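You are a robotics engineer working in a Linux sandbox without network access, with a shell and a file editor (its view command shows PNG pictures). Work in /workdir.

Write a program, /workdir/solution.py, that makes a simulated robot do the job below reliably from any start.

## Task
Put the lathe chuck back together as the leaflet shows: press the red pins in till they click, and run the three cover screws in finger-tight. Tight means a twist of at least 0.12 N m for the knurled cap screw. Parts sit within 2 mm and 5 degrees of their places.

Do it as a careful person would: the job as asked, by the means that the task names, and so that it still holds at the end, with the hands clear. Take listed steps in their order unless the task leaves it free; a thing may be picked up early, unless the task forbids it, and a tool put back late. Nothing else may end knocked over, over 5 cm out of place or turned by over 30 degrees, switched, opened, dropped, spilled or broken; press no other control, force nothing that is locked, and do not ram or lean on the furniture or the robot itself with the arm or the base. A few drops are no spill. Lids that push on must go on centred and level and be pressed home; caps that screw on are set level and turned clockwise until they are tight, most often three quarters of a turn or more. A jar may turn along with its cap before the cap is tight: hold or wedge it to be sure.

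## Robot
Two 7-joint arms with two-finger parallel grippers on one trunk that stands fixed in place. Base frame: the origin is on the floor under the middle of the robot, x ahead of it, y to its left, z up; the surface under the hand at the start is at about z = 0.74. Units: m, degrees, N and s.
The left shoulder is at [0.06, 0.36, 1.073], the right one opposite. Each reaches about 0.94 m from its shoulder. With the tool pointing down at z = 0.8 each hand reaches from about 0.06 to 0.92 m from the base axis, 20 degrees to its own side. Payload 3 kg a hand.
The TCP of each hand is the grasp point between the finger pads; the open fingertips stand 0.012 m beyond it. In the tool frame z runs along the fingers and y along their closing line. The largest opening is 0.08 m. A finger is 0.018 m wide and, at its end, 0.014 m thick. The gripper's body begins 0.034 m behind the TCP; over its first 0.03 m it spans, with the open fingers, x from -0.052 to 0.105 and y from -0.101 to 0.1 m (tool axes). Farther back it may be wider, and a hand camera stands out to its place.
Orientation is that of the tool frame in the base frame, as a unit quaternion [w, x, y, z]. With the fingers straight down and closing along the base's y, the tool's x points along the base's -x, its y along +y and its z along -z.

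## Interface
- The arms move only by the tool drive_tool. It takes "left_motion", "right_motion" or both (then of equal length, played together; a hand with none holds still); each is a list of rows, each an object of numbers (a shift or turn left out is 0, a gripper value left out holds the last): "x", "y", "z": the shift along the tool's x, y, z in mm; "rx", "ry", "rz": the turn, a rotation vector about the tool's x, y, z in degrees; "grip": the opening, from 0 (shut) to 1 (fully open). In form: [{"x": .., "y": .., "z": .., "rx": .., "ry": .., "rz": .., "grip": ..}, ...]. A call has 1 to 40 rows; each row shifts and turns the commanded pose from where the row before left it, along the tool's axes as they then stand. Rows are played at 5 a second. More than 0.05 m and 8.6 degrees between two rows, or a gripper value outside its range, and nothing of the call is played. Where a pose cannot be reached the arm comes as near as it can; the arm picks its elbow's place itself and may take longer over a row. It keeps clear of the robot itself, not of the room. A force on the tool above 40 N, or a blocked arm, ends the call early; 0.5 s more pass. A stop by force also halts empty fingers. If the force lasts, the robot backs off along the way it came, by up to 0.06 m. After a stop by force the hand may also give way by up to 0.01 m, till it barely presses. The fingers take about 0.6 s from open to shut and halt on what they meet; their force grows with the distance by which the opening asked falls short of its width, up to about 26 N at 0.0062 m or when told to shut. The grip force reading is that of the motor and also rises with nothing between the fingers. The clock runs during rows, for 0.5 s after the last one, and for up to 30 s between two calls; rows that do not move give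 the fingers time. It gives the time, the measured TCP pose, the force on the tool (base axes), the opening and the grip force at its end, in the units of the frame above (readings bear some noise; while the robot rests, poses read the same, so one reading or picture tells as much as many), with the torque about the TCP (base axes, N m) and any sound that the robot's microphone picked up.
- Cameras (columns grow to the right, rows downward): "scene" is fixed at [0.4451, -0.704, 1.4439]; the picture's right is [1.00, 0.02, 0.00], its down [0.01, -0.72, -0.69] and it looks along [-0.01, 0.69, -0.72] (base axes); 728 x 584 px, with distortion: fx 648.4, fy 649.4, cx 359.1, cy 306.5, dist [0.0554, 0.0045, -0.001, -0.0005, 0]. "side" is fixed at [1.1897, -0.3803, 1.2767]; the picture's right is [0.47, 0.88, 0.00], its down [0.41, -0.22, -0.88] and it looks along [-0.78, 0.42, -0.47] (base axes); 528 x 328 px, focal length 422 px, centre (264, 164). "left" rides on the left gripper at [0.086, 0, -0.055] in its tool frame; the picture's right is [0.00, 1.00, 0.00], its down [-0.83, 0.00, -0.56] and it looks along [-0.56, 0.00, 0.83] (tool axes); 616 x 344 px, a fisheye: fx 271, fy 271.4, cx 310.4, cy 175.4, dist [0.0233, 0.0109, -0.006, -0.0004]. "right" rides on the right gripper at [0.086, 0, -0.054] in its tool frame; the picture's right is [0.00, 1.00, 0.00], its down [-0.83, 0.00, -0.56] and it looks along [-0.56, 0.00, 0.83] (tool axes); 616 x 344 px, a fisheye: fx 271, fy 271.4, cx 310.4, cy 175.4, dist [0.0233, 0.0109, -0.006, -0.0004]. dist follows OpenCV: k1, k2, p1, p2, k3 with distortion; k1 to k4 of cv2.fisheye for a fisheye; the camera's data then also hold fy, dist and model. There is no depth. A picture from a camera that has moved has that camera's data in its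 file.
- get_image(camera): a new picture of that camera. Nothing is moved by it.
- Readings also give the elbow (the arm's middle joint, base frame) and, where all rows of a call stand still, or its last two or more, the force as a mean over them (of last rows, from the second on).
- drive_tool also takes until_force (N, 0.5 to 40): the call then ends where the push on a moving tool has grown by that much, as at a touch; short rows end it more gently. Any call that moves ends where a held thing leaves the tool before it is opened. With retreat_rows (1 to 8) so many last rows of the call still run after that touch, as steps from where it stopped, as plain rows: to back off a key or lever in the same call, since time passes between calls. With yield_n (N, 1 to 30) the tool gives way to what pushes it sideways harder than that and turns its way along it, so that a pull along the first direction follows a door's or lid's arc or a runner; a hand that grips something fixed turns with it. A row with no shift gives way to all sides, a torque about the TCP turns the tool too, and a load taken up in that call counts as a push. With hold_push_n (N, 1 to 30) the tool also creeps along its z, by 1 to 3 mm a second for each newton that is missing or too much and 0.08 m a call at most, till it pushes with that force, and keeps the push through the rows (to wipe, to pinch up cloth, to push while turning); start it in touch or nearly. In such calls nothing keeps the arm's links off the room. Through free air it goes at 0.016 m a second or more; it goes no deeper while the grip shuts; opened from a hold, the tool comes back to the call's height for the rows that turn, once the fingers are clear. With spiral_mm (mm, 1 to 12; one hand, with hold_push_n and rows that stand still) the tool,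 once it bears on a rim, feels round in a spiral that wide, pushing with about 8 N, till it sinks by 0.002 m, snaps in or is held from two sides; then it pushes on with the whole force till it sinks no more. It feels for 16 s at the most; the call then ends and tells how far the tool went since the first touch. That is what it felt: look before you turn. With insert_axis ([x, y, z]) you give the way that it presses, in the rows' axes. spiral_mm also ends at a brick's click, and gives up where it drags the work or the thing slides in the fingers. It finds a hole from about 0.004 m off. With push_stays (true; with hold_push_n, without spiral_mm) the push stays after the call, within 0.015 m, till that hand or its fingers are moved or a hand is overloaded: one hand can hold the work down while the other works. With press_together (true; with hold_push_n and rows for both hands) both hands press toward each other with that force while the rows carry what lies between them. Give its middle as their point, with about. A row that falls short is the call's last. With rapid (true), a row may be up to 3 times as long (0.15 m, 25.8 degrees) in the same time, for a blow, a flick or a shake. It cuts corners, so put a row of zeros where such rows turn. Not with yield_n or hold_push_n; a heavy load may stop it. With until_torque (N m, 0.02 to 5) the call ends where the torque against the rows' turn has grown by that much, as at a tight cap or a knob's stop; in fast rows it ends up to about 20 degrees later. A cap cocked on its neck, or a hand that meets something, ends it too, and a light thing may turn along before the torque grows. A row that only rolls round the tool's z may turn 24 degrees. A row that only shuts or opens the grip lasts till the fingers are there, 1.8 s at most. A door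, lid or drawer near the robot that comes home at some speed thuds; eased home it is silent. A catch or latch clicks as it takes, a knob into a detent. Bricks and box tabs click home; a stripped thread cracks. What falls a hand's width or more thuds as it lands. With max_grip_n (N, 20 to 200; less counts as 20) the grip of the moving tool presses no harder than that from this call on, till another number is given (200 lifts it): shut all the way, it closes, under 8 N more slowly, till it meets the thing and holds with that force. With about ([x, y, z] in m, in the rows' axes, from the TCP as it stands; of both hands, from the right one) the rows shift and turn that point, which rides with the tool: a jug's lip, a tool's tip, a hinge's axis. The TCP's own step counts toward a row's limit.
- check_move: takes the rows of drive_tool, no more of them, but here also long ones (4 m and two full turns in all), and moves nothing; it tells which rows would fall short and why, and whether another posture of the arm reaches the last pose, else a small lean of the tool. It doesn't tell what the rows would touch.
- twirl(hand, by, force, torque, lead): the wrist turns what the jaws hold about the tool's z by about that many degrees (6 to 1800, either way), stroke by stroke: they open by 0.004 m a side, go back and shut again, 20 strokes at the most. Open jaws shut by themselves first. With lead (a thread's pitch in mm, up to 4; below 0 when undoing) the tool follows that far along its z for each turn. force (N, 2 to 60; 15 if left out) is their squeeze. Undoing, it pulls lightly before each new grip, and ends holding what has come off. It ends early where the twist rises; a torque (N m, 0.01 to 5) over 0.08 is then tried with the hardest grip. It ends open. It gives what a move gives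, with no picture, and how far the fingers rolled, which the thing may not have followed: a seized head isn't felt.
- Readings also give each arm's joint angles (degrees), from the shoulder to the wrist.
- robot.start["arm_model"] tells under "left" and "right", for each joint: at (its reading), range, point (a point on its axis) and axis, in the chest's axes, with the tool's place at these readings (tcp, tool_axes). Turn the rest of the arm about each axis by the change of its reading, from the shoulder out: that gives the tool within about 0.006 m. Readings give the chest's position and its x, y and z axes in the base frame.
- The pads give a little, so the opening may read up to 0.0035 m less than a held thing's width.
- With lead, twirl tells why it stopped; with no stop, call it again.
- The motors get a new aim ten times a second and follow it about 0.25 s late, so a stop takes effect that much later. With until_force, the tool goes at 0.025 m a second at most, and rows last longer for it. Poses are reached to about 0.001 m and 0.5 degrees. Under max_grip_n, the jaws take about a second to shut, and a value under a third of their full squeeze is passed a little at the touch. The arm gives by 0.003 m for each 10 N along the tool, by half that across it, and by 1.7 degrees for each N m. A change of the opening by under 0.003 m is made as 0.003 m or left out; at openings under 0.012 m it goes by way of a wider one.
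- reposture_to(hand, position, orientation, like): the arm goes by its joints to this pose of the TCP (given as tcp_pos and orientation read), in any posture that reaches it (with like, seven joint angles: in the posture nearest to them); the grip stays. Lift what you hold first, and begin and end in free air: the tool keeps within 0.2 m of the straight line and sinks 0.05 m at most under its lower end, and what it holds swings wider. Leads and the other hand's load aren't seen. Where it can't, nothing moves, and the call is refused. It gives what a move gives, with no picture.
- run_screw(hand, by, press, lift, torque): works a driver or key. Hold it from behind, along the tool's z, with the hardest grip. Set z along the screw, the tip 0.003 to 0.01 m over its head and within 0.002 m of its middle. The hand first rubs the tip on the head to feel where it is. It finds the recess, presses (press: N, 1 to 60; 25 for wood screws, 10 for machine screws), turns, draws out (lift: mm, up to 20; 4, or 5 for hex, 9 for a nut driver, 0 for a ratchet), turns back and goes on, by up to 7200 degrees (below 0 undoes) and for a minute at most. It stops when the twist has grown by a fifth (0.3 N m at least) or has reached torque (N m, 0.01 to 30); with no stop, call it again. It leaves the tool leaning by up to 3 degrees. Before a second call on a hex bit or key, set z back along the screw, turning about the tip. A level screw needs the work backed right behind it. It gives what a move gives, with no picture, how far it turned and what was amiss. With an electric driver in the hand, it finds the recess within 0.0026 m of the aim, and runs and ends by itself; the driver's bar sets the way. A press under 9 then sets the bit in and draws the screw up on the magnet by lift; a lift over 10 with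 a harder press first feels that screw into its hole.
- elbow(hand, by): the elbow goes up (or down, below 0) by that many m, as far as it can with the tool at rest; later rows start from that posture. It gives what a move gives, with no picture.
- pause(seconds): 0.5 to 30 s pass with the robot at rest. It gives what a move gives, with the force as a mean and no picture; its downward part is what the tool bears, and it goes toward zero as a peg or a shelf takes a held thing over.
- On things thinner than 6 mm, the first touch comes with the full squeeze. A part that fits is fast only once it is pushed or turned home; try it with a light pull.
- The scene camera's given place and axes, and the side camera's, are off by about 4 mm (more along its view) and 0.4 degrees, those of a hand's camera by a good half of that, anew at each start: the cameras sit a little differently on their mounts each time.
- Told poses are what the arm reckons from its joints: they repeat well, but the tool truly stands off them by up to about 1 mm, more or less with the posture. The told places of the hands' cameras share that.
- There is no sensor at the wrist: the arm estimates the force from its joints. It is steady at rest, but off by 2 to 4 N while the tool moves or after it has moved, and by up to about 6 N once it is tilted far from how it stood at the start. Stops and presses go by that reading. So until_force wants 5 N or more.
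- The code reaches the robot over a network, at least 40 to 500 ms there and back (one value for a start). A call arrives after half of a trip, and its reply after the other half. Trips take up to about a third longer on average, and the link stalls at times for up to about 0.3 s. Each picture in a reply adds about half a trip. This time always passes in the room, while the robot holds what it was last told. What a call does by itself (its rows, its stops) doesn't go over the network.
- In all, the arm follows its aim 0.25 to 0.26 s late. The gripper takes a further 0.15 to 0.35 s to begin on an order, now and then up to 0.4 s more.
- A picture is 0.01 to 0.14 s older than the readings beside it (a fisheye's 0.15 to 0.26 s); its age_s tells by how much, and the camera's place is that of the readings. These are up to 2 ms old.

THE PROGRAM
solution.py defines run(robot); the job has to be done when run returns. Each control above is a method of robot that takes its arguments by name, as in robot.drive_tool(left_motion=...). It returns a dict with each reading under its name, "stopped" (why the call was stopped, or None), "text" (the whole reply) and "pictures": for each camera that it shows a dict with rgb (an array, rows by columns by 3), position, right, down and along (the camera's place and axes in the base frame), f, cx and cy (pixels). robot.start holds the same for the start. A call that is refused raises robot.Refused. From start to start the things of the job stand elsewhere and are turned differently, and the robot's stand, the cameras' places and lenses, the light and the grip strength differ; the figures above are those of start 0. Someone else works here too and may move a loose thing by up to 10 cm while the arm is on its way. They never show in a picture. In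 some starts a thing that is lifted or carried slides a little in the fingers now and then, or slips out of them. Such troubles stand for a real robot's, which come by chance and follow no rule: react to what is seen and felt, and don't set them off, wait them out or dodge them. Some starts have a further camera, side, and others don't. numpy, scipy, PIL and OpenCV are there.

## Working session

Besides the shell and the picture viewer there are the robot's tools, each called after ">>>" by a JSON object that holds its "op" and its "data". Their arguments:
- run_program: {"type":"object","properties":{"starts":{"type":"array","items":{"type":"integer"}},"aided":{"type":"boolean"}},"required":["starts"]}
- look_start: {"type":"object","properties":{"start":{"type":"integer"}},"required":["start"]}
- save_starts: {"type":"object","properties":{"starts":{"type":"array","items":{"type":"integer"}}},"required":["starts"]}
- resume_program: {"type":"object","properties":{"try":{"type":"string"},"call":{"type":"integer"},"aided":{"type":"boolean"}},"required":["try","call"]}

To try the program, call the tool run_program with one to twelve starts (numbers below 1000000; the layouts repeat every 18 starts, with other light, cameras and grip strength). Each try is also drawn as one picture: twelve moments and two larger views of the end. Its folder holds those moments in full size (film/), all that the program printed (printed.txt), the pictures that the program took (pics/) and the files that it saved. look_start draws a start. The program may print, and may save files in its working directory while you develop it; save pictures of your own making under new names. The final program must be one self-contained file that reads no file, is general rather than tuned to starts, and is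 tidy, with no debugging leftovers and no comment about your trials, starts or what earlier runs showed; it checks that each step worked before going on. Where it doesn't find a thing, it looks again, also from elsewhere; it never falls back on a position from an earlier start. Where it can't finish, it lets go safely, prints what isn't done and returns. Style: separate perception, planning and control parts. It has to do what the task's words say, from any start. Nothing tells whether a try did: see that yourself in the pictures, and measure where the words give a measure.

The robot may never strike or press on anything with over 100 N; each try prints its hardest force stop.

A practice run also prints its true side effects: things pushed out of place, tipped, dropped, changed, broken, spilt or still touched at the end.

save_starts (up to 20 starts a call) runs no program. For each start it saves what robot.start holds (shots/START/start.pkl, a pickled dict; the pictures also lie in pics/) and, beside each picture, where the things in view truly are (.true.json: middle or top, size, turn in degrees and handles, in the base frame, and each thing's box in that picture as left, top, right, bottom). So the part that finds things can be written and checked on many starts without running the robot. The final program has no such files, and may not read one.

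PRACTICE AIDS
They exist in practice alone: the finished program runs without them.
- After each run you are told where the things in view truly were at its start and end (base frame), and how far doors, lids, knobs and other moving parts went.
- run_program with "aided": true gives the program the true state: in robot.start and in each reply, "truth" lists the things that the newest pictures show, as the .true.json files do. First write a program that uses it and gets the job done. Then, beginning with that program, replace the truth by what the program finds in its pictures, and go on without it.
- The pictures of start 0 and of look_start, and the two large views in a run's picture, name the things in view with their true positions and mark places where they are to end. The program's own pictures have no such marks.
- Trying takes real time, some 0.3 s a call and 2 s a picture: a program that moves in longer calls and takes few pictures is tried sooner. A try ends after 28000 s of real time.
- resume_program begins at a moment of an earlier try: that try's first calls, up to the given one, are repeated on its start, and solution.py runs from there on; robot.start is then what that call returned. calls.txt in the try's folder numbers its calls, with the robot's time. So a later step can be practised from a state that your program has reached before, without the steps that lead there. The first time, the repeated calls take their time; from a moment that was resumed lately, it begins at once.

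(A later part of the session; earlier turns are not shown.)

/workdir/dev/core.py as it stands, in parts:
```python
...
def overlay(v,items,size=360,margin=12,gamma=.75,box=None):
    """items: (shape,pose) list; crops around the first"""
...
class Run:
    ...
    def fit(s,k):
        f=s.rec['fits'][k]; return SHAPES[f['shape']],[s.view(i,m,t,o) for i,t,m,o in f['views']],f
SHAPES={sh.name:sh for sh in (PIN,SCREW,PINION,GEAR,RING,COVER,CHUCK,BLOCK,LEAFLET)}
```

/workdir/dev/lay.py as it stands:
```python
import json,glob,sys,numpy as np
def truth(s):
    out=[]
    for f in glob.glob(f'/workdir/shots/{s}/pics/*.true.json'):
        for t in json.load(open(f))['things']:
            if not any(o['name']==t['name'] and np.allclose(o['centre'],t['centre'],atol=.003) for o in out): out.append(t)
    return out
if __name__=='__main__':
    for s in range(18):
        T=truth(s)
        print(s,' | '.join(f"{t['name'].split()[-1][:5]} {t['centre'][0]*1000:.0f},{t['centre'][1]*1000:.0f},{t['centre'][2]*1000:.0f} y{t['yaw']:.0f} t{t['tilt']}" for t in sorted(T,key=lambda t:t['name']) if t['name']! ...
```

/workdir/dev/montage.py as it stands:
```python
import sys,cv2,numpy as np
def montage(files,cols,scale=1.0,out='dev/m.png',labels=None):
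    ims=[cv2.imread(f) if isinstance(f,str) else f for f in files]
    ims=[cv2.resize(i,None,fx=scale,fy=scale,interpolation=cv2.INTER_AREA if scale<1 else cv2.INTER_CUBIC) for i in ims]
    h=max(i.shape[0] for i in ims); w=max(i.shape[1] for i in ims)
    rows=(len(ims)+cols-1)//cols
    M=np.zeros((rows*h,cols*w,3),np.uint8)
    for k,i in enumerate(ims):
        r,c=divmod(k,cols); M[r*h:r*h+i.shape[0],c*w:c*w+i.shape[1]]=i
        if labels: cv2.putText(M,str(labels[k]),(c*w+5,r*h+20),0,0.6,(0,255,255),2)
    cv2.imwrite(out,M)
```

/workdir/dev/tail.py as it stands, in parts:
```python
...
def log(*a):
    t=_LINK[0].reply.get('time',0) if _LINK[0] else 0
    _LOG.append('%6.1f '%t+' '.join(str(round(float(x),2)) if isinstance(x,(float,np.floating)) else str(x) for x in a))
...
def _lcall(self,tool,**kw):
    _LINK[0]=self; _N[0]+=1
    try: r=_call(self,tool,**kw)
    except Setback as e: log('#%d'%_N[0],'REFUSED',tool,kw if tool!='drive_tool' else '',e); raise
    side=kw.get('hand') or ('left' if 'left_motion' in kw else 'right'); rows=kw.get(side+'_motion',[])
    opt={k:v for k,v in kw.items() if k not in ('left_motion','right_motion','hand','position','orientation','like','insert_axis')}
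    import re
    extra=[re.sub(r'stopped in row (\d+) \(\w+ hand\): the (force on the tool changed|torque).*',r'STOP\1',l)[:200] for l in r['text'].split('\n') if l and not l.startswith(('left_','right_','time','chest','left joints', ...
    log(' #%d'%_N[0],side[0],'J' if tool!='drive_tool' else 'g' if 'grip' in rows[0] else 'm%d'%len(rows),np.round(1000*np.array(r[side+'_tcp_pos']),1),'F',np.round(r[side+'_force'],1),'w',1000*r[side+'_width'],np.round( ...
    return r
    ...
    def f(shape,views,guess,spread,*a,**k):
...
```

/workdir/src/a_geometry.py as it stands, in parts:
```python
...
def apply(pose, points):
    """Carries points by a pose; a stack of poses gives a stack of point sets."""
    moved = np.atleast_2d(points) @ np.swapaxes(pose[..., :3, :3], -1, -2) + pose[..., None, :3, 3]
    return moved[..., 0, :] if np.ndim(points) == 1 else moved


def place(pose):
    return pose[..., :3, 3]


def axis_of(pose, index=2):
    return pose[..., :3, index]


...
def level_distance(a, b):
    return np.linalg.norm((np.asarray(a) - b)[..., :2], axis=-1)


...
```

View /workdir/dev/m.png

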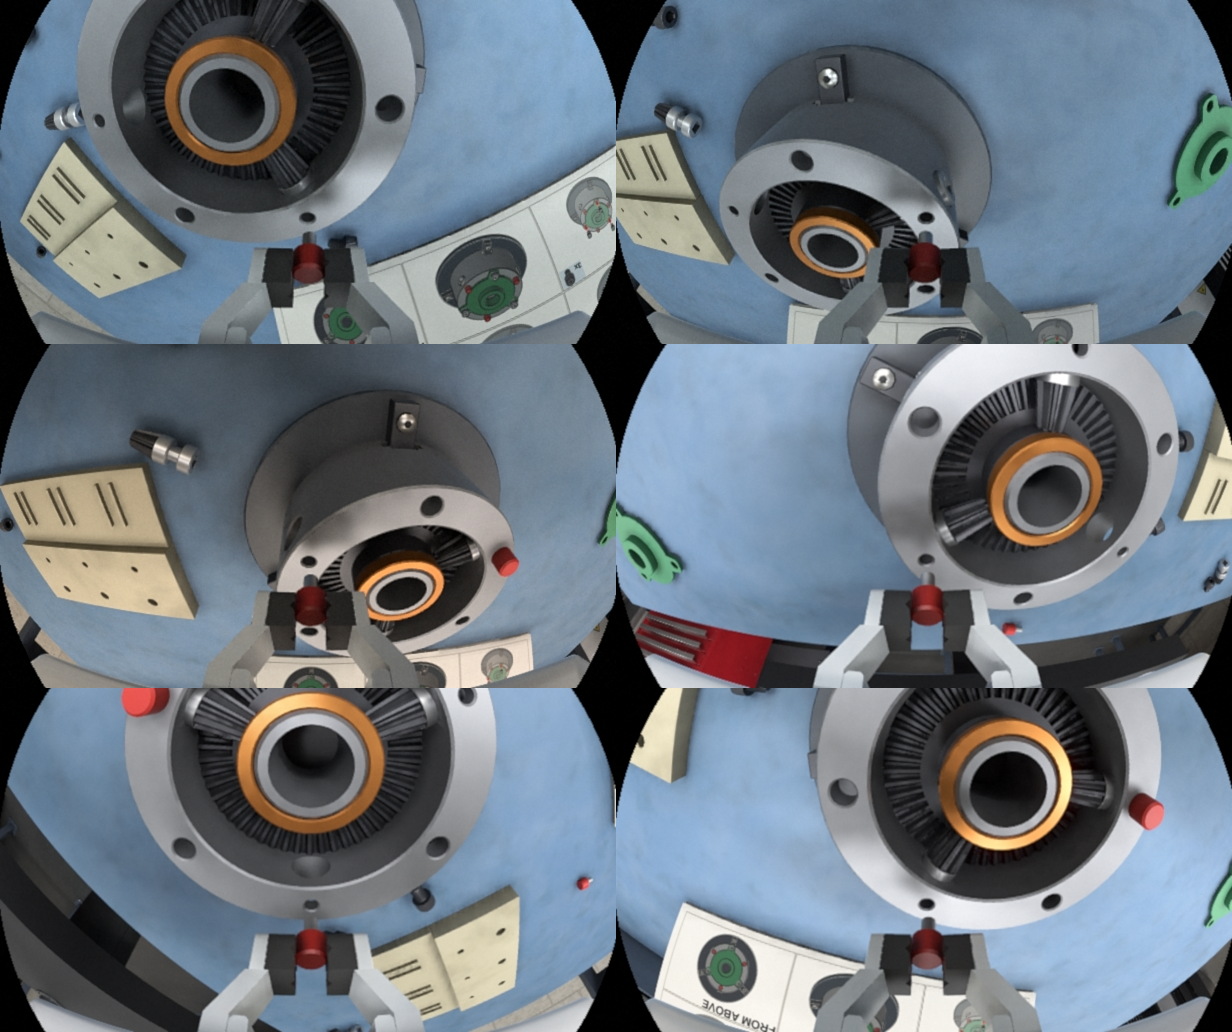

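```bash
cd /workdir && cat > dev/lg.sh <<'E'
#!/bin/bash
# lg.sh run from_time to_time : compact log (skips bulk single fits)
awk -v a=$2 -v b=$3 '{t=substr($0,1,6)+0} t>=a && t<=b' runs/$1/log.txt | awk '/FIT[0-9]+ .* moved \[/ {n++; last=$0; next} {if(n){ if(n<=2) print last; else print "   ..." n " fits"; n=0} print}' | cut -c1-${4:-190}
E
chmod +x dev/lg.sh; dev/lg.sh 021_start5 305 640 | grep -v -E " (g|m[0-9]+) \[" | head -70; tail -25 runs/021_start5/printed.txt | cut -c1-160
```

```text
 307.3 SETBACK it stuck 3.2 mm short of its place
 317.1  #148 r J [ 362.8 -219.9  825.9] F [ 0.6 -1.  -3. ] w 17.0 [  11    9   10  149   11   50 -168]  
 329.9  #153 r J [ 400.2 -470.4 1050.2] F [-0.7  1.3 -1.9] w 27.1 [ -8 -33 -10 154  -6  60 -12]  
 333.9  #155 r J [ 364.7 -208.   805.6] F [ 0.   0.3 -1. ] w 80.0 [ 14   9  12 154  -6  35   1]  
 339.3  #157 r J [ 360.2 -219.5  809.5] F [ 0.4 -0.6 -2.1] w 80.0 [  11    8   11  154   10   39 -167]  
 339.3 FIT142 block pics [156, 158] at [ 475.96 -361.68  739.29] axis [-0. -0.  1.] score 0.49 moved [ 0.63 -1.38  0.    0.    0.    0.18]
 339.3 FIT143 pinion pics [156, 158] at [ 347.78 -220.58  739.58] axis [0.22 0.02 0.97] score 0.24  
 339.3 FIT144 pinion pics [156, 158] at [ 348.77 -220.89  740.65] axis [0.24 0.03 0.97] score 0.27  
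 339.3 FIT145 screw pics [156, 158] at [ 352.62 -220.64  753.17] axis [-0.03 -0.03 -1.  ] score 0.19  
 339.3 FIT146 screw pics [156, 158] at [ 353.22 -220.24  762.64] axis [-0.08  0.08  0.99] score 0.23  
 362.1  #161 r J [ 349.4 -220.9  830.5] F [-0.5 -0.1 -3. ] w 34.5 [ 14  -2  12 166   7  22  13]  
 363.4 FIT147 pinion pics [163] at [ 349.96 -221.11  740.97] axis [0.24 0.02 0.97] score 0.26 moved [-1.04  0.37  0.59 -0.23  0.02  0.  ]
 374.2  #168 r J [ 365.3 -219.9  806.9] F [ 0.8 -1.1 -3.4] w 17.0 [  5  18   6 144  31  59  16]  
 385.8  #174 r J [ 373.5 -217.   828.1] F [ 0.   0.  -3.2] w 80.0 [ 12   0  12 166  -1  14 -35]  
 389.4  #176 r J [ 364.1 -219.   828.3] F [-0.2 -0.5 -1.3] w 80.0 [  12   -1   13  167    0   14 -125]  
 389.4 FIT148 block pics [175, 177] at [ 475.94 -361.09  739.29] axis [-0. -0.  1.] score 0.61 moved [ 0.03  0.59  0.    0.   -0.   -0.35]
 389.4 FIT149 pinion pics [175, 177] at [ 360.93 -225.22  746.09] axis [ 0.89 -0.46  0.05] score 0.17  
 389.4 FIT150 pinion pics [175, 177] at [ 360.72 -225.18  747.  ] axis [ 0.89 -0.46  0.03] score 0.17  
 389.4 SETBACK it is not where it was seen
 397.9  #178 r J [ 400.2 -470.2 1050.2] F [-0.3 -0.3 -2.5] w 80.0 [ -8 -33 -10 154  -6  60 -13]  
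 401.2  #180 l J [ 480.4  198.8 1065.4] F [0.7 1.8 1.1] w 80.0 [  8  -5  10 122   7  82  16]  
 404.3  #182 l J [ 720.5  329.2 1064.7] F [ 0.4 -0.8  0.6] w 80.0 [  0  37   3  62  -1 100   3]  
 408.2  #184 l J [ 400.2  470.3 1050.5] F [2.6 0.1 1.8] w 80.0 [ -8 -33 -10 154  -6  60 -13]  
 410.3  #185 r J [ 482.2 -200.  1065.7] F [-0.4 -0.5 -1.5] w 80.0 [  8  -5  10 122   7  82  15]  
 413.4  #187 r J [ 722.1 -330.7 1065.4] F [-1.3 -0.5 -1.7] w 80.0 [  0  38   3  62  -1 100   3]  
 413.4 FIT151 leaflet pics [181, 183, 186, 188] at [707.03  26.75 742.9 ] axis [0. 0. 1.] score 0.46  
 413.4 FIT152 block pics [181, 183, 186, 188] at [ 475.87 -361.81  739.52] axis [-0. -0.  1.] score 0.59  
 413.4 FIT153 cover pics [181, 183, 186, 188] at [476.23 322.   738.2 ] axis [-0.02 -0.01  1.  ] score 0.38  
 413.4 SETBACK the right hand finds no place to look from
 422.0  #189 r J [ 399.6 -470.8 1050. ] F [-0.6 -0.2 -0.7] w 80.0 [ -8 -33 -10 154  -6  60 -13]  
 424.1  #190 l J [ 480.3  199.  1065.1] F [1.  1.  0.2] w 80.0 [  8  -5  10 123   7  81  16]  
 427.1  #192 l J [ 720.6  329.6 1064.9] F [ 0.1 -0.1  2.7] w 80.0 [  0  38   3  62  -1 100   3]  
 431.1  #194 l J [ 400.   469.7 1050.6] F [3.3 1.3 0.7] w 80.0 [ -8 -33 -10 154  -6  60 -12]  
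 433.0  #195 r J [ 482.1 -199.5 1065.2] F [ 0.1 -1.5 -2. ] w 80.0 [  8  -5  10 122   7  82  16]  
 436.0  #197 r J [ 722.  -330.2 1065.7] F [-0.1  0.2 -3.4] w 80.0 [  0  38   3  62  -1 100   3]  
 436.0 FIT154 leaflet pics [191, 193, 196, 198] at [707.41  26.97 743.77] axis [0. 0. 1.] score 0.47  
 436.0 FIT155 block pics [191, 193, 196, 198] at [ 476.18 -360.97  739.85] axis [-0. -0.  1.] score 0.59  
 436.0 FIT156 cover pics [191, 193, 196, 198] at [476.86 322.34 737.42] axis [-0.02 -0.01  1.  ] score 0.38  
 443.2  #199 r J [ 646.6  -29.1 1056.2] F [ 1.1 -0.1 -1. ] w 80.0 [ 21  53  10  39   6 115  30]  
 446.9  #201 r J [ 479.9 -400.1 1057.6] F [ 0.7  0.6 -1.3] w 80.0 [ -2  -3  -2 122  -2  89  -4]  
 449.2  #203 r J [ 400.3 -469.6 1050.4] F [-0.8 -1.  -1. ] w 80.0 [ -8 -34  -9 154  -6  59 -13]  
 453.5  #204 l J [ 645.4   28.9 1056. ] F [0.2 2.1 0.3] w 80.0 [ 20  52  12  40   5 114  31]  
 457.2  #206 l J [ 478.1  399.7 1057.5] F [ 2.   0.3 -0.2] w 80.0 [ -1  -4  -4 122  -2  89  -4]  
 457.2 FIT157 leaflet pics [191, 193, 196, 198, 200, 202, 205, 207] at [707.26  26.99 744.11] axis [0. 0. 1.] score 0.46  
 457.2 FIT158 block pics [191, 193, 196, 198, 200, 202, 205, 207] at [ 475.49 -361.72  739.18] axis [-0. -0.  1.] score 0.6  
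 457.2 FIT159 cover pics [191, 193, 196, 198, 200, 202, 205, 207] at [476.6  321.39 739.85] axis [-0.02 -0.01  1.  ] score 0.38  
 466.6  #208 l J [ 400.3  469.9 1050.2] F [ 3.  -2.   0.7] w 80.0 [ -7 -33 -11 154  -6  60 -12]  
 466.6 SETBACK the right hand finds no place to look from
 468.8  #209 r J [ 421.9 -133.   881.1] F [ 1.2 -1.5 -1.4] w 80.0 [ 21   1  11 151  -1  28 -27]  
 472.4  #211 r J [ 436.  -129.1  881. ] F [-0.4 -1.1 -2.1] w 80.0 [  18    3   13  149   -2   29 -117]  
   ...2152 fits
 472.4 FIT2312 pinion pics [210, 212] at [515.32 -34.46 789.66] axis [-0.37 -0.91  0.19] score 0.35  
 472.4 FIT2313 pinion pics [210, 212] at [515.36 -34.14 789.54] axis [-0.37 -0.91  0.2 ] score 0.35  
 472.4 FIT2314 pinion pics [210, 212] at [463.3  -65.81 817.82] axis [-1.    0.08  0.01] score 0.29  
 472.4 FIT2315 pinion pics [210, 212] at [439.44 -72.76 826.68] axis [ 0.84  0.37 -0.41] score 0.3  
 472.4 FIT2316 pinion pics [210, 212] at [464.24 -60.94 813.79] axis [ 0.77 -0.64  0.06] score 0.27  
 472.4 FIT2317 pinion pics [210, 212] at [466.76 -79.66 822.08] axis [ 0.57  0.64 -0.51] score 0.31  
 472.4 FIT2318 pinion pics [210, 212] at [513.11 -50.55 792.71] axis [-0.64 -0.75  0.14] score 0.31  
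 472.4 FIT2319 pinion pics [210, 212] at [508.37 -50.01 790.33] axis [-0.29 -0.82  0.49] score 0.36  
 472.4 FIT2320 pinion pics [210, 212] at [468.82  33.08 760.24] axis [-0.59 -0.81  0.01] score 0.29  
 472.4 FIT2321 pinion pics [210, 212] at [468.48  31.96 761.66] axis [-0.58 -0.81 -0.  ] score 0.29  
 472.4 FIT2322 pinion pics [210, 212] at [515.15 -45.1  796.24] axis [-0.55 -0.83  0.05] score 0.32  
 472.4 FIT2323 pinion pics [210, 212] at [515.41 -44.96 794.73] axis [-0.54 -0.83  0.13] score 0.35  
 504.3  #213 r J [496.8 -65.2 864.3] F [-1.5 -1.  -2.4] w 80.0 [  21   16   13  132   -7   32 -111]  
 507.9  #215 r J [506.  -63.6 863.9] F [-0.9 -0.5 -0.3] w 80.0 [ 20  18  13 130  -7  33 -21]  
 507.9 FIT2324 pinion pics [214, 216] at [506.07 -49.88 793.77] axis [-0.24 -0.85  0.46] score 0.3  
 507.9 FIT2325 pinion pics [214, 216] at [506.13 -49.34 794.56] axis [-0.24 -0.87  0.44] score 0.31  
 507.9 FIT2326 screw pics [214, 216] at [496.67 -64.91 793.49] axis [-0.92 -0.36 -0.18] score 0.25  
 507.9 FIT2327 screw pics [214, 216] at [497.5  -61.96 796.32] axis [-0.79  0.35  0.51] score 0.31  
 507.9 SETBACK no hand can get at the pinion
Setback with the pinion: it stuck 3.2 mm short of its place.
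Setback with the pinion: it is not where it was seen.
Setback with the pinion: the right hand finds no place to look from.
Setback with the pinion: the right hand finds no place to look from.
Setback with the pinion: no hand can get at the pinion.
Setback with the pinion: it has been moved.
Setback with the pinion: no hand can get at the pinion.
Setback with the pinion: no hand can get at the pinion.
Setback with the pinion: no hand can get at the pinion.
Not done: the pinion at 240 degrees round the chuck.
Not done: the red pin at 0 degrees round the chuck.
Not done: the red pin at 120 degrees round the chuck.
Not done: the red pin at 240 degrees round the chuck.
Not done: the cover at 60 degrees round the chuck.
Not done: the screw at 60 degrees round the chuck.
Not done: the screw at 180 degrees round the chuck.
Not done: the screw at 300 degrees round the chuck.
cpu 492 calls 258 pics 70
```

```bash
cd /workdir && for f in runs/02[01]_start*/log.txt; do grep -n -E "SETBACK.*(slipped|left the tool)" $f | cut -d: -f1 | while read n; do echo "== $f"; head -$n $f | grep -v FIT | tail -4 | cut -c1-175 | sed 's/stopped in row/row/; s/ F \[[^]]*\]//'; done; done 2>&1 | grep -v SETBACK | head -90
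```

```text
== runs/020_start6/log.txt
 223.5  #96 r m7 [ 597.9 -219.8  769.6] w 29.5 j7 -159 _force=8 
 225.1  #97 r g [ 597.9 -219.7  769.7] w 16.8 j7 -158  
 226.7  #98 r m4 [ 598.7 -219.4  814.7] w 0.0 j7 -159  row 4 (right hand): the held thing left the tool; the commanded pose is now the measured o
== runs/020_start6/log.txt
 429.8  #181 r g [456.3  47.6 753.7] w 20.6 j7 61  
 431.7  #182 r m5 [457.   47.  798.6] w 20.6 j7 60  
 434.3  #183 r J [ 530.  -163.8  796.3] w 0.0 [ 15  24   7 134  -6  22  70]  stopped (right hand): the held thing left the tool; the commanded pose is now t
== runs/020_start6/log.txt
 678.6  #285 r g [766.2 -71.8 753.9] w 11.2 j7 34  
 680.5  #286 r m5 [765.6 -71.9 798.9] w 11.2 j7 34  
 687.2  #287 r J [ 547.9 -240.   798.6] w 0.0 [   8   23    5  136   -5   22 -154]  stopped (right hand): the held thing left the tool; the commanded pose i
== runs/021_start10/log.txt
 504.1  #248 l m3 [489.2 -51.8 837.6] w 19.0 j7 -154  
 505.4  #249 l g [489.1 -51.8 837.4] w 10.6 j7 -154  
 506.5  #250 l m2 [488.5 -51.1 841.5] w 0.0 j7 -155  row 2 (left hand): the held thing left the tool; the commanded pose is now the measured one
== runs/021_start13/log.txt
 965.3  #451 r g [713.8 -19.3 754.6] w 22.4 j7 21  
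 967.0  #452 r m4 [713.6 -19.6 799.7] w 22.4 j7 21  
 970.2  #453 r J [683.  -95.6 813.2] w 0.0 [ 16  42   7  96  -7  42 -22]  stopped (right hand): the held thing left the tool; the commanded pose is now the 
== runs/021_start14/log.txt
1191.9  #622 r g [761.6 -36.9 755.9] w 22.5 j7 -25  
1193.3  #623 r m4 [760.8 -37.8 800.6] w 22.5 j7 -25  
1195.6  #624 r m5 [760.4 -37.6 878.2] w 0.0 j7 -25  row 4 (right hand): the held thing left the tool; the commanded pose is now the measured one
== runs/021_start15/log.txt
1324.8  #603 r m7 [ 649.9 -225.2 1055.2] w 21.9 j7 -113  
1328.3  #604 r J [ 399.3 -470.3 1050.2] w 21.9 [ -7 -34 -10 154  -7  60 -12]  
1330.4  #605 l J [ 616.9 -162.6  891.8] w 0.0 [25 44 20 90 18 30 26]  heard: thud | stopped (left hand): the held thing left the tool; the commanded pose is
== runs/021_start16/log.txt
 911.4  #368 r m7 [ 513.2 -475.7  758.9] w 23.8 j7 26 _force=8 
 912.7  #369 r g [ 512.9 -476.1  759.6] w 10.3 j7 26  
 913.6  #370 r m4 [ 512.7 -475.8  781.8] w 0.0 j7 28  row 2 (right hand): the held thing left the tool; the commanded pose is now the measured one
== runs/021_start2/log.txt
 370.4 #184 REFUSED reposture_to {'hand': 'right', 'position': [0.56, -0.11, 0.89], 'orientation': [-0.2705980500730984, 0.6532814824381884, -0.6532814824381882, -0.2705980500
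 372.1  #185 r m3 [ 445.9 -234.5  949.1] w 4.8 j7 48  
 376.0  #186 r J [ 506.6 -158.1  915.2] w 0.0 [ 17   2  13 148  61   8 -77]  heard: thud | stopped (right hand): the held thing left the tool; the commanded
== runs/021_start3/log.txt
 241.5  #125 r m7 [ 432.9 -219.7  769.1] w 30.0 j7 -151 _force=8 
 242.7  #126 r g [ 432.8 -219.7  769.2] w 16.8 j7 -151  
 244.0  #127 r m5 [ 431.6 -220.   814.5] w 0.0 j7 -155  row 5 (right hand): the held thing left the tool; the commanded pose is now the measured 
== runs/021_start6/log.txt
 193.4  #84 l m6 [487.6 232.1 753.9] w 72.0 j7 -52 _force=8 
 195.4  #85 l g [486.9 232.1 754.4] w 50.5 j7 -52  
 197.1  #86 l m4 [487.2 231.9 797.9] w 0.0 j7 -52  row 4 (left hand): the held thing left the tool; the commanded pose is now the measured one
== runs/021_start6/log.txt
 644.3  #279 l m3 [680.7  50.8 838.9] w 19.6 j7 -117  
 645.8  #280 l g [680.6  50.7 838.6] w 11.4 j7 -117  
 646.9  #281 l m2 [679.9  50.4 841.3] w 0.0 j7 -117  row 2 (left hand): the held thing left the tool; the commanded pose is now the measured one
== runs/021_start6/log.txt
1550.3  #695 r m7 [ 520.4 -247.5  752.6] w 20.3 j7 45 _force=8 
1551.7  #696 r g [ 520.3 -247.5  752.7] w 6.6 j7 46  
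1553.5  #697 r m5 [ 520.  -248.7  798.4] w 0.0 j7 44  row 5 (right hand): the held thing left the tool; the commanded pose is now the measured on
```

```bash
cd /workdir && dev/lg.sh 021_start6 625 680 170; echo; dev/lg.sh 021_start10 487 530 170
```

```text
 627.2  #269 r J [ 400.  -470.  1049.9] F [-1.2 -2.1 -1.3] w 21.9 [ -7 -34 -10 154  -6  59 -13]  
 631.8  #270 l J [680.3  49.7 869.4] F [0.7 1.1 0.7] w 11.7 [  17   40   11   92  -10   50 -118]  
 633.1  #271 l m2 [679.8  50.2 844.4] F [ 0.6 -0.7  2.8] w 11.7 j7 -117  
   ...6 fits
 635.1  #273 l m2 [679.5  50.2 840.9] F [-0.4 -0.3  2.3] w 11.7 j7 -117  
 636.4  #274 l m2 [679.7  50.3 837.9] F [ 0.8 -0.5  2.1] w 11.7 j7 -117  
 638.5  #275 l m6 [679.4  50.  830.6] F [ 0.2 -0.4  2.1] w 11.7 j7 -117 _force=8 STOP6
 640.0  #276 l m3 [679.5  50.  830.6] F [-2.5  1.1  7.6] w 11.7 j7 -117 _force=8 
 642.2  #277 l g [679.5  50.  830.6] F [-0.1 -0.2  2.1] w 19.6 j7 -117  
 642.2 FIT237 red pin pics [278] at [679.5   49.95 816.77] axis [-0. -0. -1.] score 0.33 moved [-0.52  0.4  -1.66 -0.06 -0.01  0.  ]
 642.2 NOTE released True
 644.3  #279 l m3 [680.7  50.8 838.9] F [-0.9 -1.6  1.3] w 19.6 j7 -117  
 645.8  #280 l g [680.6  50.7 838.6] F [-0.8 -1.6  1.3] w 11.4 j7 -117  
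 646.9  #281 l m2 [679.9  50.4 841.3] F [0.1 0.3 2.3] w 0.0 j7 -117  stopped in row 2 (left hand): the held thing left the tool; the commanded pose is now the measured on
 646.9 SETBACK a move of the left hand was stopped: stopped in row 2 (left hand): the held thing left the tool; the commanded pose is now the measured one
 648.3  #282 l m2 [680.1  50.6 841.6] F [ 0.4 -1.5  2.3] w 0.0 j7 -117  
 649.8  #283 l m3 [680.   50.7 866.8] F [ 0.1 -0.4  1.7] w 0.0 j7 -117  
 653.5  #284 l J [ 400.3  470.1 1050.4] F [ 0.8 -1.5  2. ] w 0.0 [ -8 -34 -10 154  -6  59 -13]  
 657.5  #285 l J [680.   51.1 866.8] F [ 1.2 -1.6  1.3] w 0.0 [19 39  8 92 -7 49 31]  
 659.1  #286 l m3 [679.6  49.9 842. ] F [ 0.1 -0.7  2.7] w 0.0 j7 31  
 661.4  #287 l m10 [680.7  49.8 838.9] F [-0.4 -0.4  1.7] w 0.0 j7 30 _force=7 STOP7
 663.2  #288 l m8 [680.3  49.8 838.8] F [-0.6  0.5  1.7] w 0.0 j7 31 _force=7 STOP5
 664.5  #289 l m2 [679.9  50.9 841.6] F [-0.4 -1.   1.5] w 0.0 j7 30  
 664.5 NOTE height 5.98
 670.3  #290 l m40 [680.4  50.1 837.5] F [ 0.7 -0.9  3.4] w 0.0 j7 30 _force=34 STOP24
 671.5  #291 l m2 [679.4  51.1 840.9] F [ 1.2 -0.2 -0.1] w 0.0 j7 31  
 672.8  #292 l m2 [679.9  50.3 842. ] F [-0.6 -0.2  0.6] w 0.0 j7 30  
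 675.2  #293 l m10 [679.9  50.4 837.2] F [ 1.  -0.6  0.7] w 0.0 j7 30 _force=7 STOP8
 677.0  #294 l m7 [680.1  50.2 837.2] F [ 1.  -0.2  0.6] w 0.0 j7 30 _force=7 STOP4
 678.2  #295 l m2 [679.5  50.5 841.4] F [ 0.8 -1.1  1.9] w 0.0 j7 31  
 678.2 NOTE height 4.38

 488.2  #238 r J [ 399.8 -470.2 1049.9] F [0.5 0.4 0.4] w 21.6 [ -8 -33 -10 154  -6  59 -13]  
 493.5  #239 l J [489.1 -50.6 868.9] F [ 1.8 -1.1 -1.9] w 11.1 [  24   26   20  118  -14   39 -157]  
 494.7  #240 l m2 [488.8 -51.7 844.7] F [ 0.5 -1.5 -1.2] w 11.1 j7 -155  
   ...6 fits
 496.3  #242 l m2 [489.  -51.6 839.6] F [ 1.4 -0.7 -0.7] w 11.1 j7 -155  
 497.4  #243 l m2 [488.8 -50.5 837.6] F [ 2.4 -0.9 -0.8] w 11.1 j7 -155  
 498.6  #244 l m2 [489.2 -51.5 836.6] F [ 1.8 -0.8 -0.3] w 11.1 j7 -155  
 500.5  #245 l m6 [489.6 -51.1 829.7] F [1.3 1.6 5.7] w 11.0 j7 -155 _force=8 
 502.3  #246 l g [489.6 -51.  829.6] F [ 2.4 -0.4 -0.9] w 19.0 j7 -155  
 502.3 FIT289 red pin pics [247] at [489.19 -50.74 815.62] axis [ 0.  0. -1.] score 0.39 moved [-0.49  0.27 -1.42 -0.03 -0.07 -0.  ]
 502.3 NOTE released True
 504.1  #248 l m3 [489.2 -51.8 837.6] F [ 3.2 -0.5 -1.2] w 19.0 j7 -154  
 505.4  #249 l g [489.1 -51.8 837.4] F [ 3.  -0.6 -1.2] w 10.6 j7 -154  
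 506.5  #250 l m2 [488.5 -51.1 841.5] F [ 2.1  0.3 -0.2] w 0.0 j7 -155  stopped in row 2 (left hand): the held thing left the tool; the commanded pose is now the measured
 506.5 SETBACK a move of the left hand was stopped: stopped in row 2 (left hand): the held thing left the tool; the commanded pose is now the measured one
 507.6  #251 l m2 [489.8 -51.  840.6] F [ 1.7  0.1 -0.2] w 0.0 j7 -155  
 509.0  #252 l m3 [488.7 -51.5 866.6] F [ 0.9 -0.4 -0.9] w 0.0 j7 -156  
 513.4  #253 l J [ 399.7  470.  1050.2] F [ 0.9 -0.5 -1.1] w 0.0 [ -8 -34 -10 154  -6  60 -13]  
 517.0  #254 l J [489.7 -49.9 865.8] F [ 1.4 -1.5 -1.6] w 0.0 [ 27  26  16 118 -11  38  51]  
 519.0  #255 l m3 [488.5 -52.4 841.7] F [ 0.6 -1.  -2. ] w 0.0 j7 52  
 520.2  #256 l m2 [489.3 -52.1 840.6] F [ 0.6 -1.1 -1.8] w 0.0 j7 52  
 522.0  #257 l m10 [489.9 -52.  838.9] F [ 1.2 -1.2 -2.3] w 0.0 j7 52 _force=7 STOP5
 523.5  #258 l m9 [489.4 -51.8 838.7] F [ 1.  -1.3 -1.7] w 0.0 j7 52 _force=7 STOP4
 524.7  #259 l m2 [489.6 -51.7 840.6] F [ 0.9 -1.8 -2.1] w 0.0 j7 52  
 524.7 NOTE height 6.81
 524.7 SETBACK it does not stand in its hole
 525.9  #260 l m2 [488.3 -51.2 840.4] F [ 0.5 -2.  -1.8] w 0.0 j7 52  
 527.2  #261 l m3 [489.2 -50.7 866.2] F [ 0.5 -0.8 -1.8] w 0.0 j7 50  
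```

```bash
cd /workdir && cat > dev/vf.py <<'E'
from core import *
# vf.py run fit [run fit ...]: overlays of logged fits, with the truth nearby
ims=[]; a=sys.argv[1:]
for d,k in zip(a[::2],a[1::2]):
    r=Run(d); sh,vs,f=r.fit(int(k)); c=apply(f['pose'],getattr(sh,'middle',0)*Z)
    for v,(i,*_) in zip(vs,f['views']):
        ims.append(overlay(v,[(sh,f['pose'])],size=300,margin=45))
    T=r.rec['views'][i].get('truth') or []
    print(d,k,sh.name,c.round(1),axis_of(f['pose']).round(2),'%.2f'%f['score'],[(t['name'],t['centre'],t['yaw'],t['tilt']) for t in T if np.linalg.norm(1000*np.array(t['centre'])-c)<70])
while len(ims)%4: ims.append(0*ims[0])
cv2.imwrite('/workdir/dev/m.png',np.vstack([np.hstack(ims[i:i+4]) for i in range(0,len(ims),4)]))
E
for s in 12 14 17 2 10; do grep -B3 "not where it was seen" runs/021_start$s/log.txt | grep FIT | grep -v block | cut -c1-130 | sed "s/^/$s /"; done; cd dev; python vf.py 021_start5 144 021_start5 150
```

```text
12  272.0 FIT105 pinion pics [126, 128] at [ 515.51 -237.14  741.34] axis [-0.08  0.01  1.  ] score 0.13  
12  272.0 FIT106 pinion pics [126, 128] at [ 516.87 -236.77  741.43] axis [-0.15 -0.01  0.99] score 0.16  
12  309.3 FIT111 pinion pics [141, 144] at [640.76 -48.7  747.63] axis [-0.18  0.98  0.05] score 0.17  
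12  309.3 FIT112 pinion pics [141, 144] at [640.71 -48.7  747.65] axis [-0.17  0.98  0.05] score 0.17  
12  368.5 FIT120 pinion pics [166, 168] at [564.54 -53.21 747.31] axis [-0.57  0.81  0.14] score 0.15  
12  368.5 FIT121 pinion pics [166, 168] at [564.54 -53.25 747.32] axis [-0.57  0.81  0.14] score 0.15  
12  958.4 FIT15365 pinion pics [304, 307] at [579.31  41.44 813.5 ] axis [0.79 0.58 0.18] score 0.15  
12  958.4 FIT15366 pinion pics [304, 307] at [585.1   41.17 824.31] axis [ 0.44  0.74 -0.51] score 0.15  
12 1077.5 FIT19699 pinion pics [323, 326] at [597.33  47.83 856.52] axis [-0.09 -0.01 -1.  ] score 0.16  
12 1077.5 FIT19700 pinion pics [323, 326] at [596.7   47.56 856.61] axis [-0.06  0.   -1.  ] score 0.16  
14  346.0 FIT138 pinion pics [162, 164] at [ 448.99 -265.09  750.16] axis [-0.84  0.55  0.01] score 0.16  
14  346.0 FIT139 pinion pics [162, 164] at [ 449.03 -265.08  750.24] axis [-0.84  0.55  0.01] score 0.16  
17  369.0 FIT136 pinion pics [187, 189] at [ 527.8  -366.62  749.5 ] axis [ 0.56 -0.83 -0.  ] score 0.15  
17  369.0 FIT137 pinion pics [187, 189] at [ 527.77 -366.63  749.54] axis [ 0.56 -0.83 -0.  ] score 0.15  
17  431.0 FIT144 pinion pics [211, 215] at [341.67 -19.08 749.5 ] axis [-0.28  0.96 -0.06] score 0.14  
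17  431.0 FIT145 pinion pics [211, 215] at [333.27  -2.05 736.6 ] axis [ 0.43 -0.36  0.83] score 0.15  
17  624.0 FIT6646 pinion pics [243, 247] at [333.75   7.34 748.2 ] axis [ 0.28 -0.96  0.03] score 0.15  
17  624.0 FIT6647 pinion pics [243, 247] at [334.04   7.43 748.63] axis [ 0.26 -0.97 -0.  ] score 0.16  
2  969.1 FIT441 screw pics [489, 491] at [332.31 110.61 750.04] axis [-0.01  0.02  1.  ] score 0.03  
2  969.1 FIT442 screw pics [489, 491] at [334.36 112.21 749.18] axis [0.43 0.36 0.83] score 0.03  
10  741.3 FIT2529 cover pics [351, 353] at [580.61 188.53 739.42] axis [-0.01 -0.03  1.  ] score 0.09  
021_start5 144 pinion [ 354.3 -220.2  763.3] [0.24 0.03 0.97] 0.27 []
021_start5 150 pinion [ 381.4 -235.9  747.7] [ 0.89 -0.46  0.03] 0.17 [('pinion', [0.39, -0.237, 0.749], 60.0, 90)]
```

```bash
cd /workdir/dev; python vf.py 021_start5 144 021_start5 150 021_start12 106 021_start14 139 021_start17 137 021_start12 112
```

```text
021_start5 144 pinion [ 354.3 -220.2  763.3] [0.24 0.03 0.97] 0.27 []
021_start5 150 pinion [ 381.4 -235.9  747.7] [ 0.89 -0.46  0.03] 0.17 [('pinion', [0.39, -0.237, 0.749], 60.0, 90)]
021_start12 106 pinion [ 513.4 -237.   764.5] [-0.15 -0.01  0.99] 0.16 [('pinion', [0.518, -0.242, 0.763], 25.0, 180), ('knurled cap screw', [0.454, -0.268, 0.748], -169.0, 90)]
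021_start14 139 pinion [ 429.6 -252.3  750.5] [-0.84  0.55  0.01] 0.16 [('pinion', [0.414, -0.242, 0.749], 58.0, 90)]
021_start17 137 pinion [ 540.9 -385.9  749.5] [ 0.56 -0.83 -0.  ] 0.15 [('retaining pin', [0.488, -0.366, 0.746], -54.0, 90), ('knurled cap screw', [0.535, -0.375, 0.748], -58.0, 90)]
021_start12 112 pinion [636.7 -25.8 748.9] [-0.17  0.98  0.05] 0.17 [('knurled cap screw', [0.639, -0.039, 0.748], 101.0, 90)]
```

View /workdir/dev/m.png

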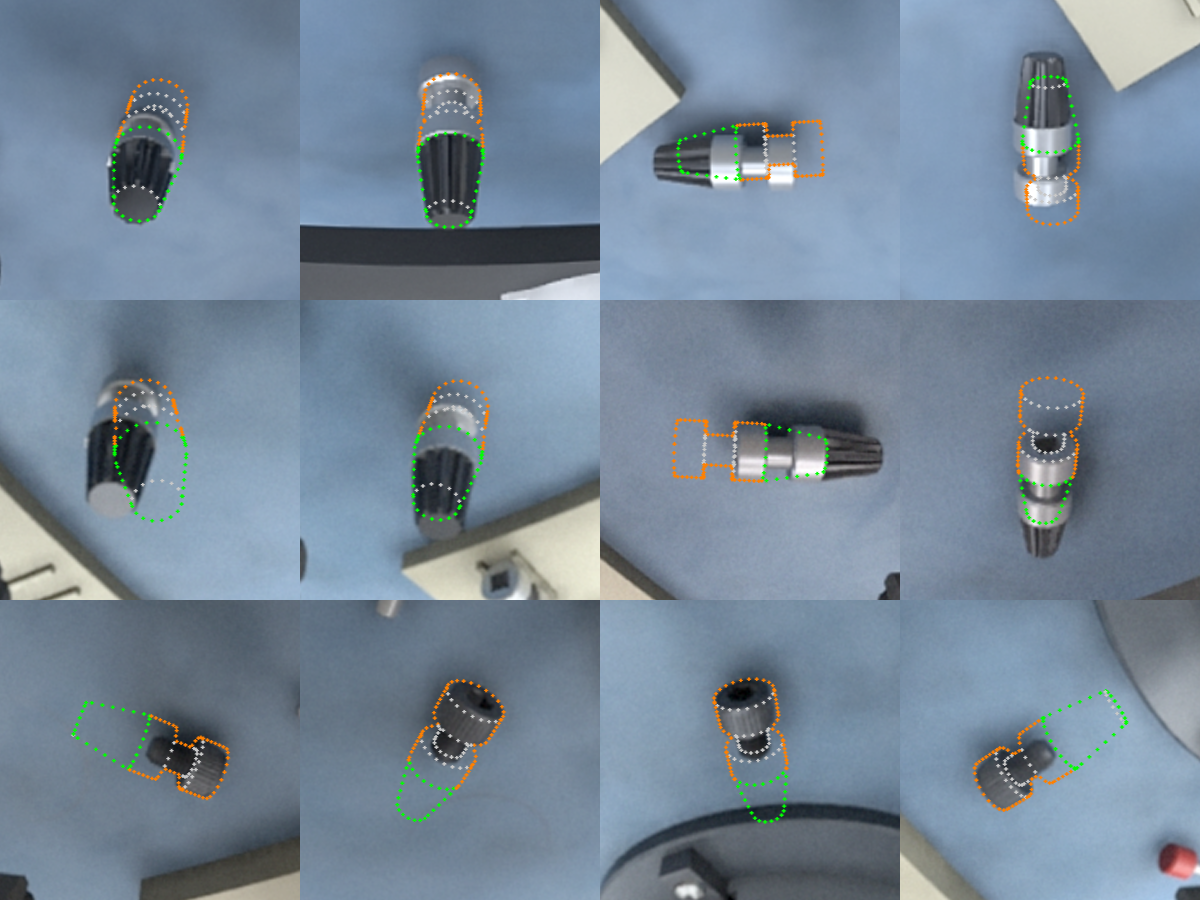

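```bash
cd /workdir && cat > dev/k3.py <<'E'
"""dataset of close looks at rods (with truth)"""
from core import *
NAME={'pinion':'pinion','red pin':'retaining pin','screw':'knurled cap screw'}
out=[]
for d in sorted(glob.glob('/workdir/runs/02[1-9]_*')):
    r=Run(d); chuck=block=None; seen=set()
    for k,f in enumerate(r.rec['fits']):
        if f['shape']=='chuck' and f['score']>.22: chuck=f['pose']
        if f['shape']=='block' and f['score']>.22: block=f['pose']
        ids=tuple(v[0] for v in f['views'])
        if f['fn']=='best_fit' and f['shape'] in NAME and len(ids)==2 and ids not in seen:
            seen.add(ids)
            T=r.rec['views'][ids[0]].get('truth'); T2=r.rec['views'][ids[1]].get('truth')
            if T is None: continue
            g=f['guess']; start=g[130] if len(g)==157 else None
            if start is None: continue
            c=apply(start,SHAPES[f['shape']].middle*Z)
            if level_distance(c,place(chuck))<72: continue
            near=[t for t in T+(T2 or []) if t['name']==NAME[f['shape']] and level_distance(1000*np.array(t['centre']),c)<45]
            t=min(near,key=lambda t:level_distance(1000*np.array(t['centre']),c)) if near else None
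            out.append(dict(run=d,k=k,shape=f['shape'],start=start,chuck=chuck,block=block,truth=t))
pickle.dump(out,open('/workdir/dev/close.pkl','wb'))
print(Counter((o['shape'],o['truth'] is not None) for o in out))
for o in out:
    if o['shape']=='pinion' and (o['truth'] is None or o['truth']['centre'][2]!=.761) or o['truth'] is None: print(o['run'][-8:],o['k'],o['shape'],apply(o['start'],SHAPES[o['shape']].middle*Z).round(),o['truth'] and (o['truth']['centre'],o['truth']['yaw'],o['truth']['tilt']))
E
cd dev && python k3.py
```

```text
Counter({('red pin', True): 59, ('screw', True): 59, ('pinion', True): 47, ('pinion', False): 7, ('screw', False): 1})
_start12 105 pinion [ 510. -227.  748.] ([0.518, -0.242, 0.763], 25.0, 180)
_start12 111 pinion [638. -42. 747.] None
_start12 120 pinion [555. -42. 747.] None
_start12 6655 pinion [ 506. -293.  750.] ([0.484, -0.29, 0.749], 68.0, 90)
_start12 21875 pinion [552. -10. 747.] ([0.551, -0.015, 0.749], -38.0, 90)
_start12 21881 pinion [ 531. -187.  749.] ([0.531, -0.186, 0.749], 90.0, 90)
_start14 138 pinion [ 437. -255.  749.] ([0.414, -0.242, 0.749], 58.0, 90)
_start14 144 pinion [ 415. -242.  747.] ([0.414, -0.242, 0.749], 58.0, 90)
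_start16 100 pinion [ 407. -225.  749.] None
_start16 106 pinion [ 431. -227.  756.] ([0.438, -0.228, 0.749], -88.0, 90)
_start17 136 pinion [ 532. -375.  747.] None
_start17 144 pinion [338.  -8. 747.] None
_start17 6646 pinion [338.  -8. 747.] None
1_start2 441 screw [332. 115. 747.] None
1_start3 83 pinion [ 445. -252.  757.] ([0.439, -0.252, 0.759], 90.0, 90)
1_start3 89 pinion [ 611. -255.  749.] ([0.621, -0.253, 0.749], 116.0, 90)
1_start5 143 pinion [ 343. -220.  749.] None
1_start5 149 pinion [ 370. -223.  766.] ([0.39, -0.237, 0.749], 60.0, 90)
```

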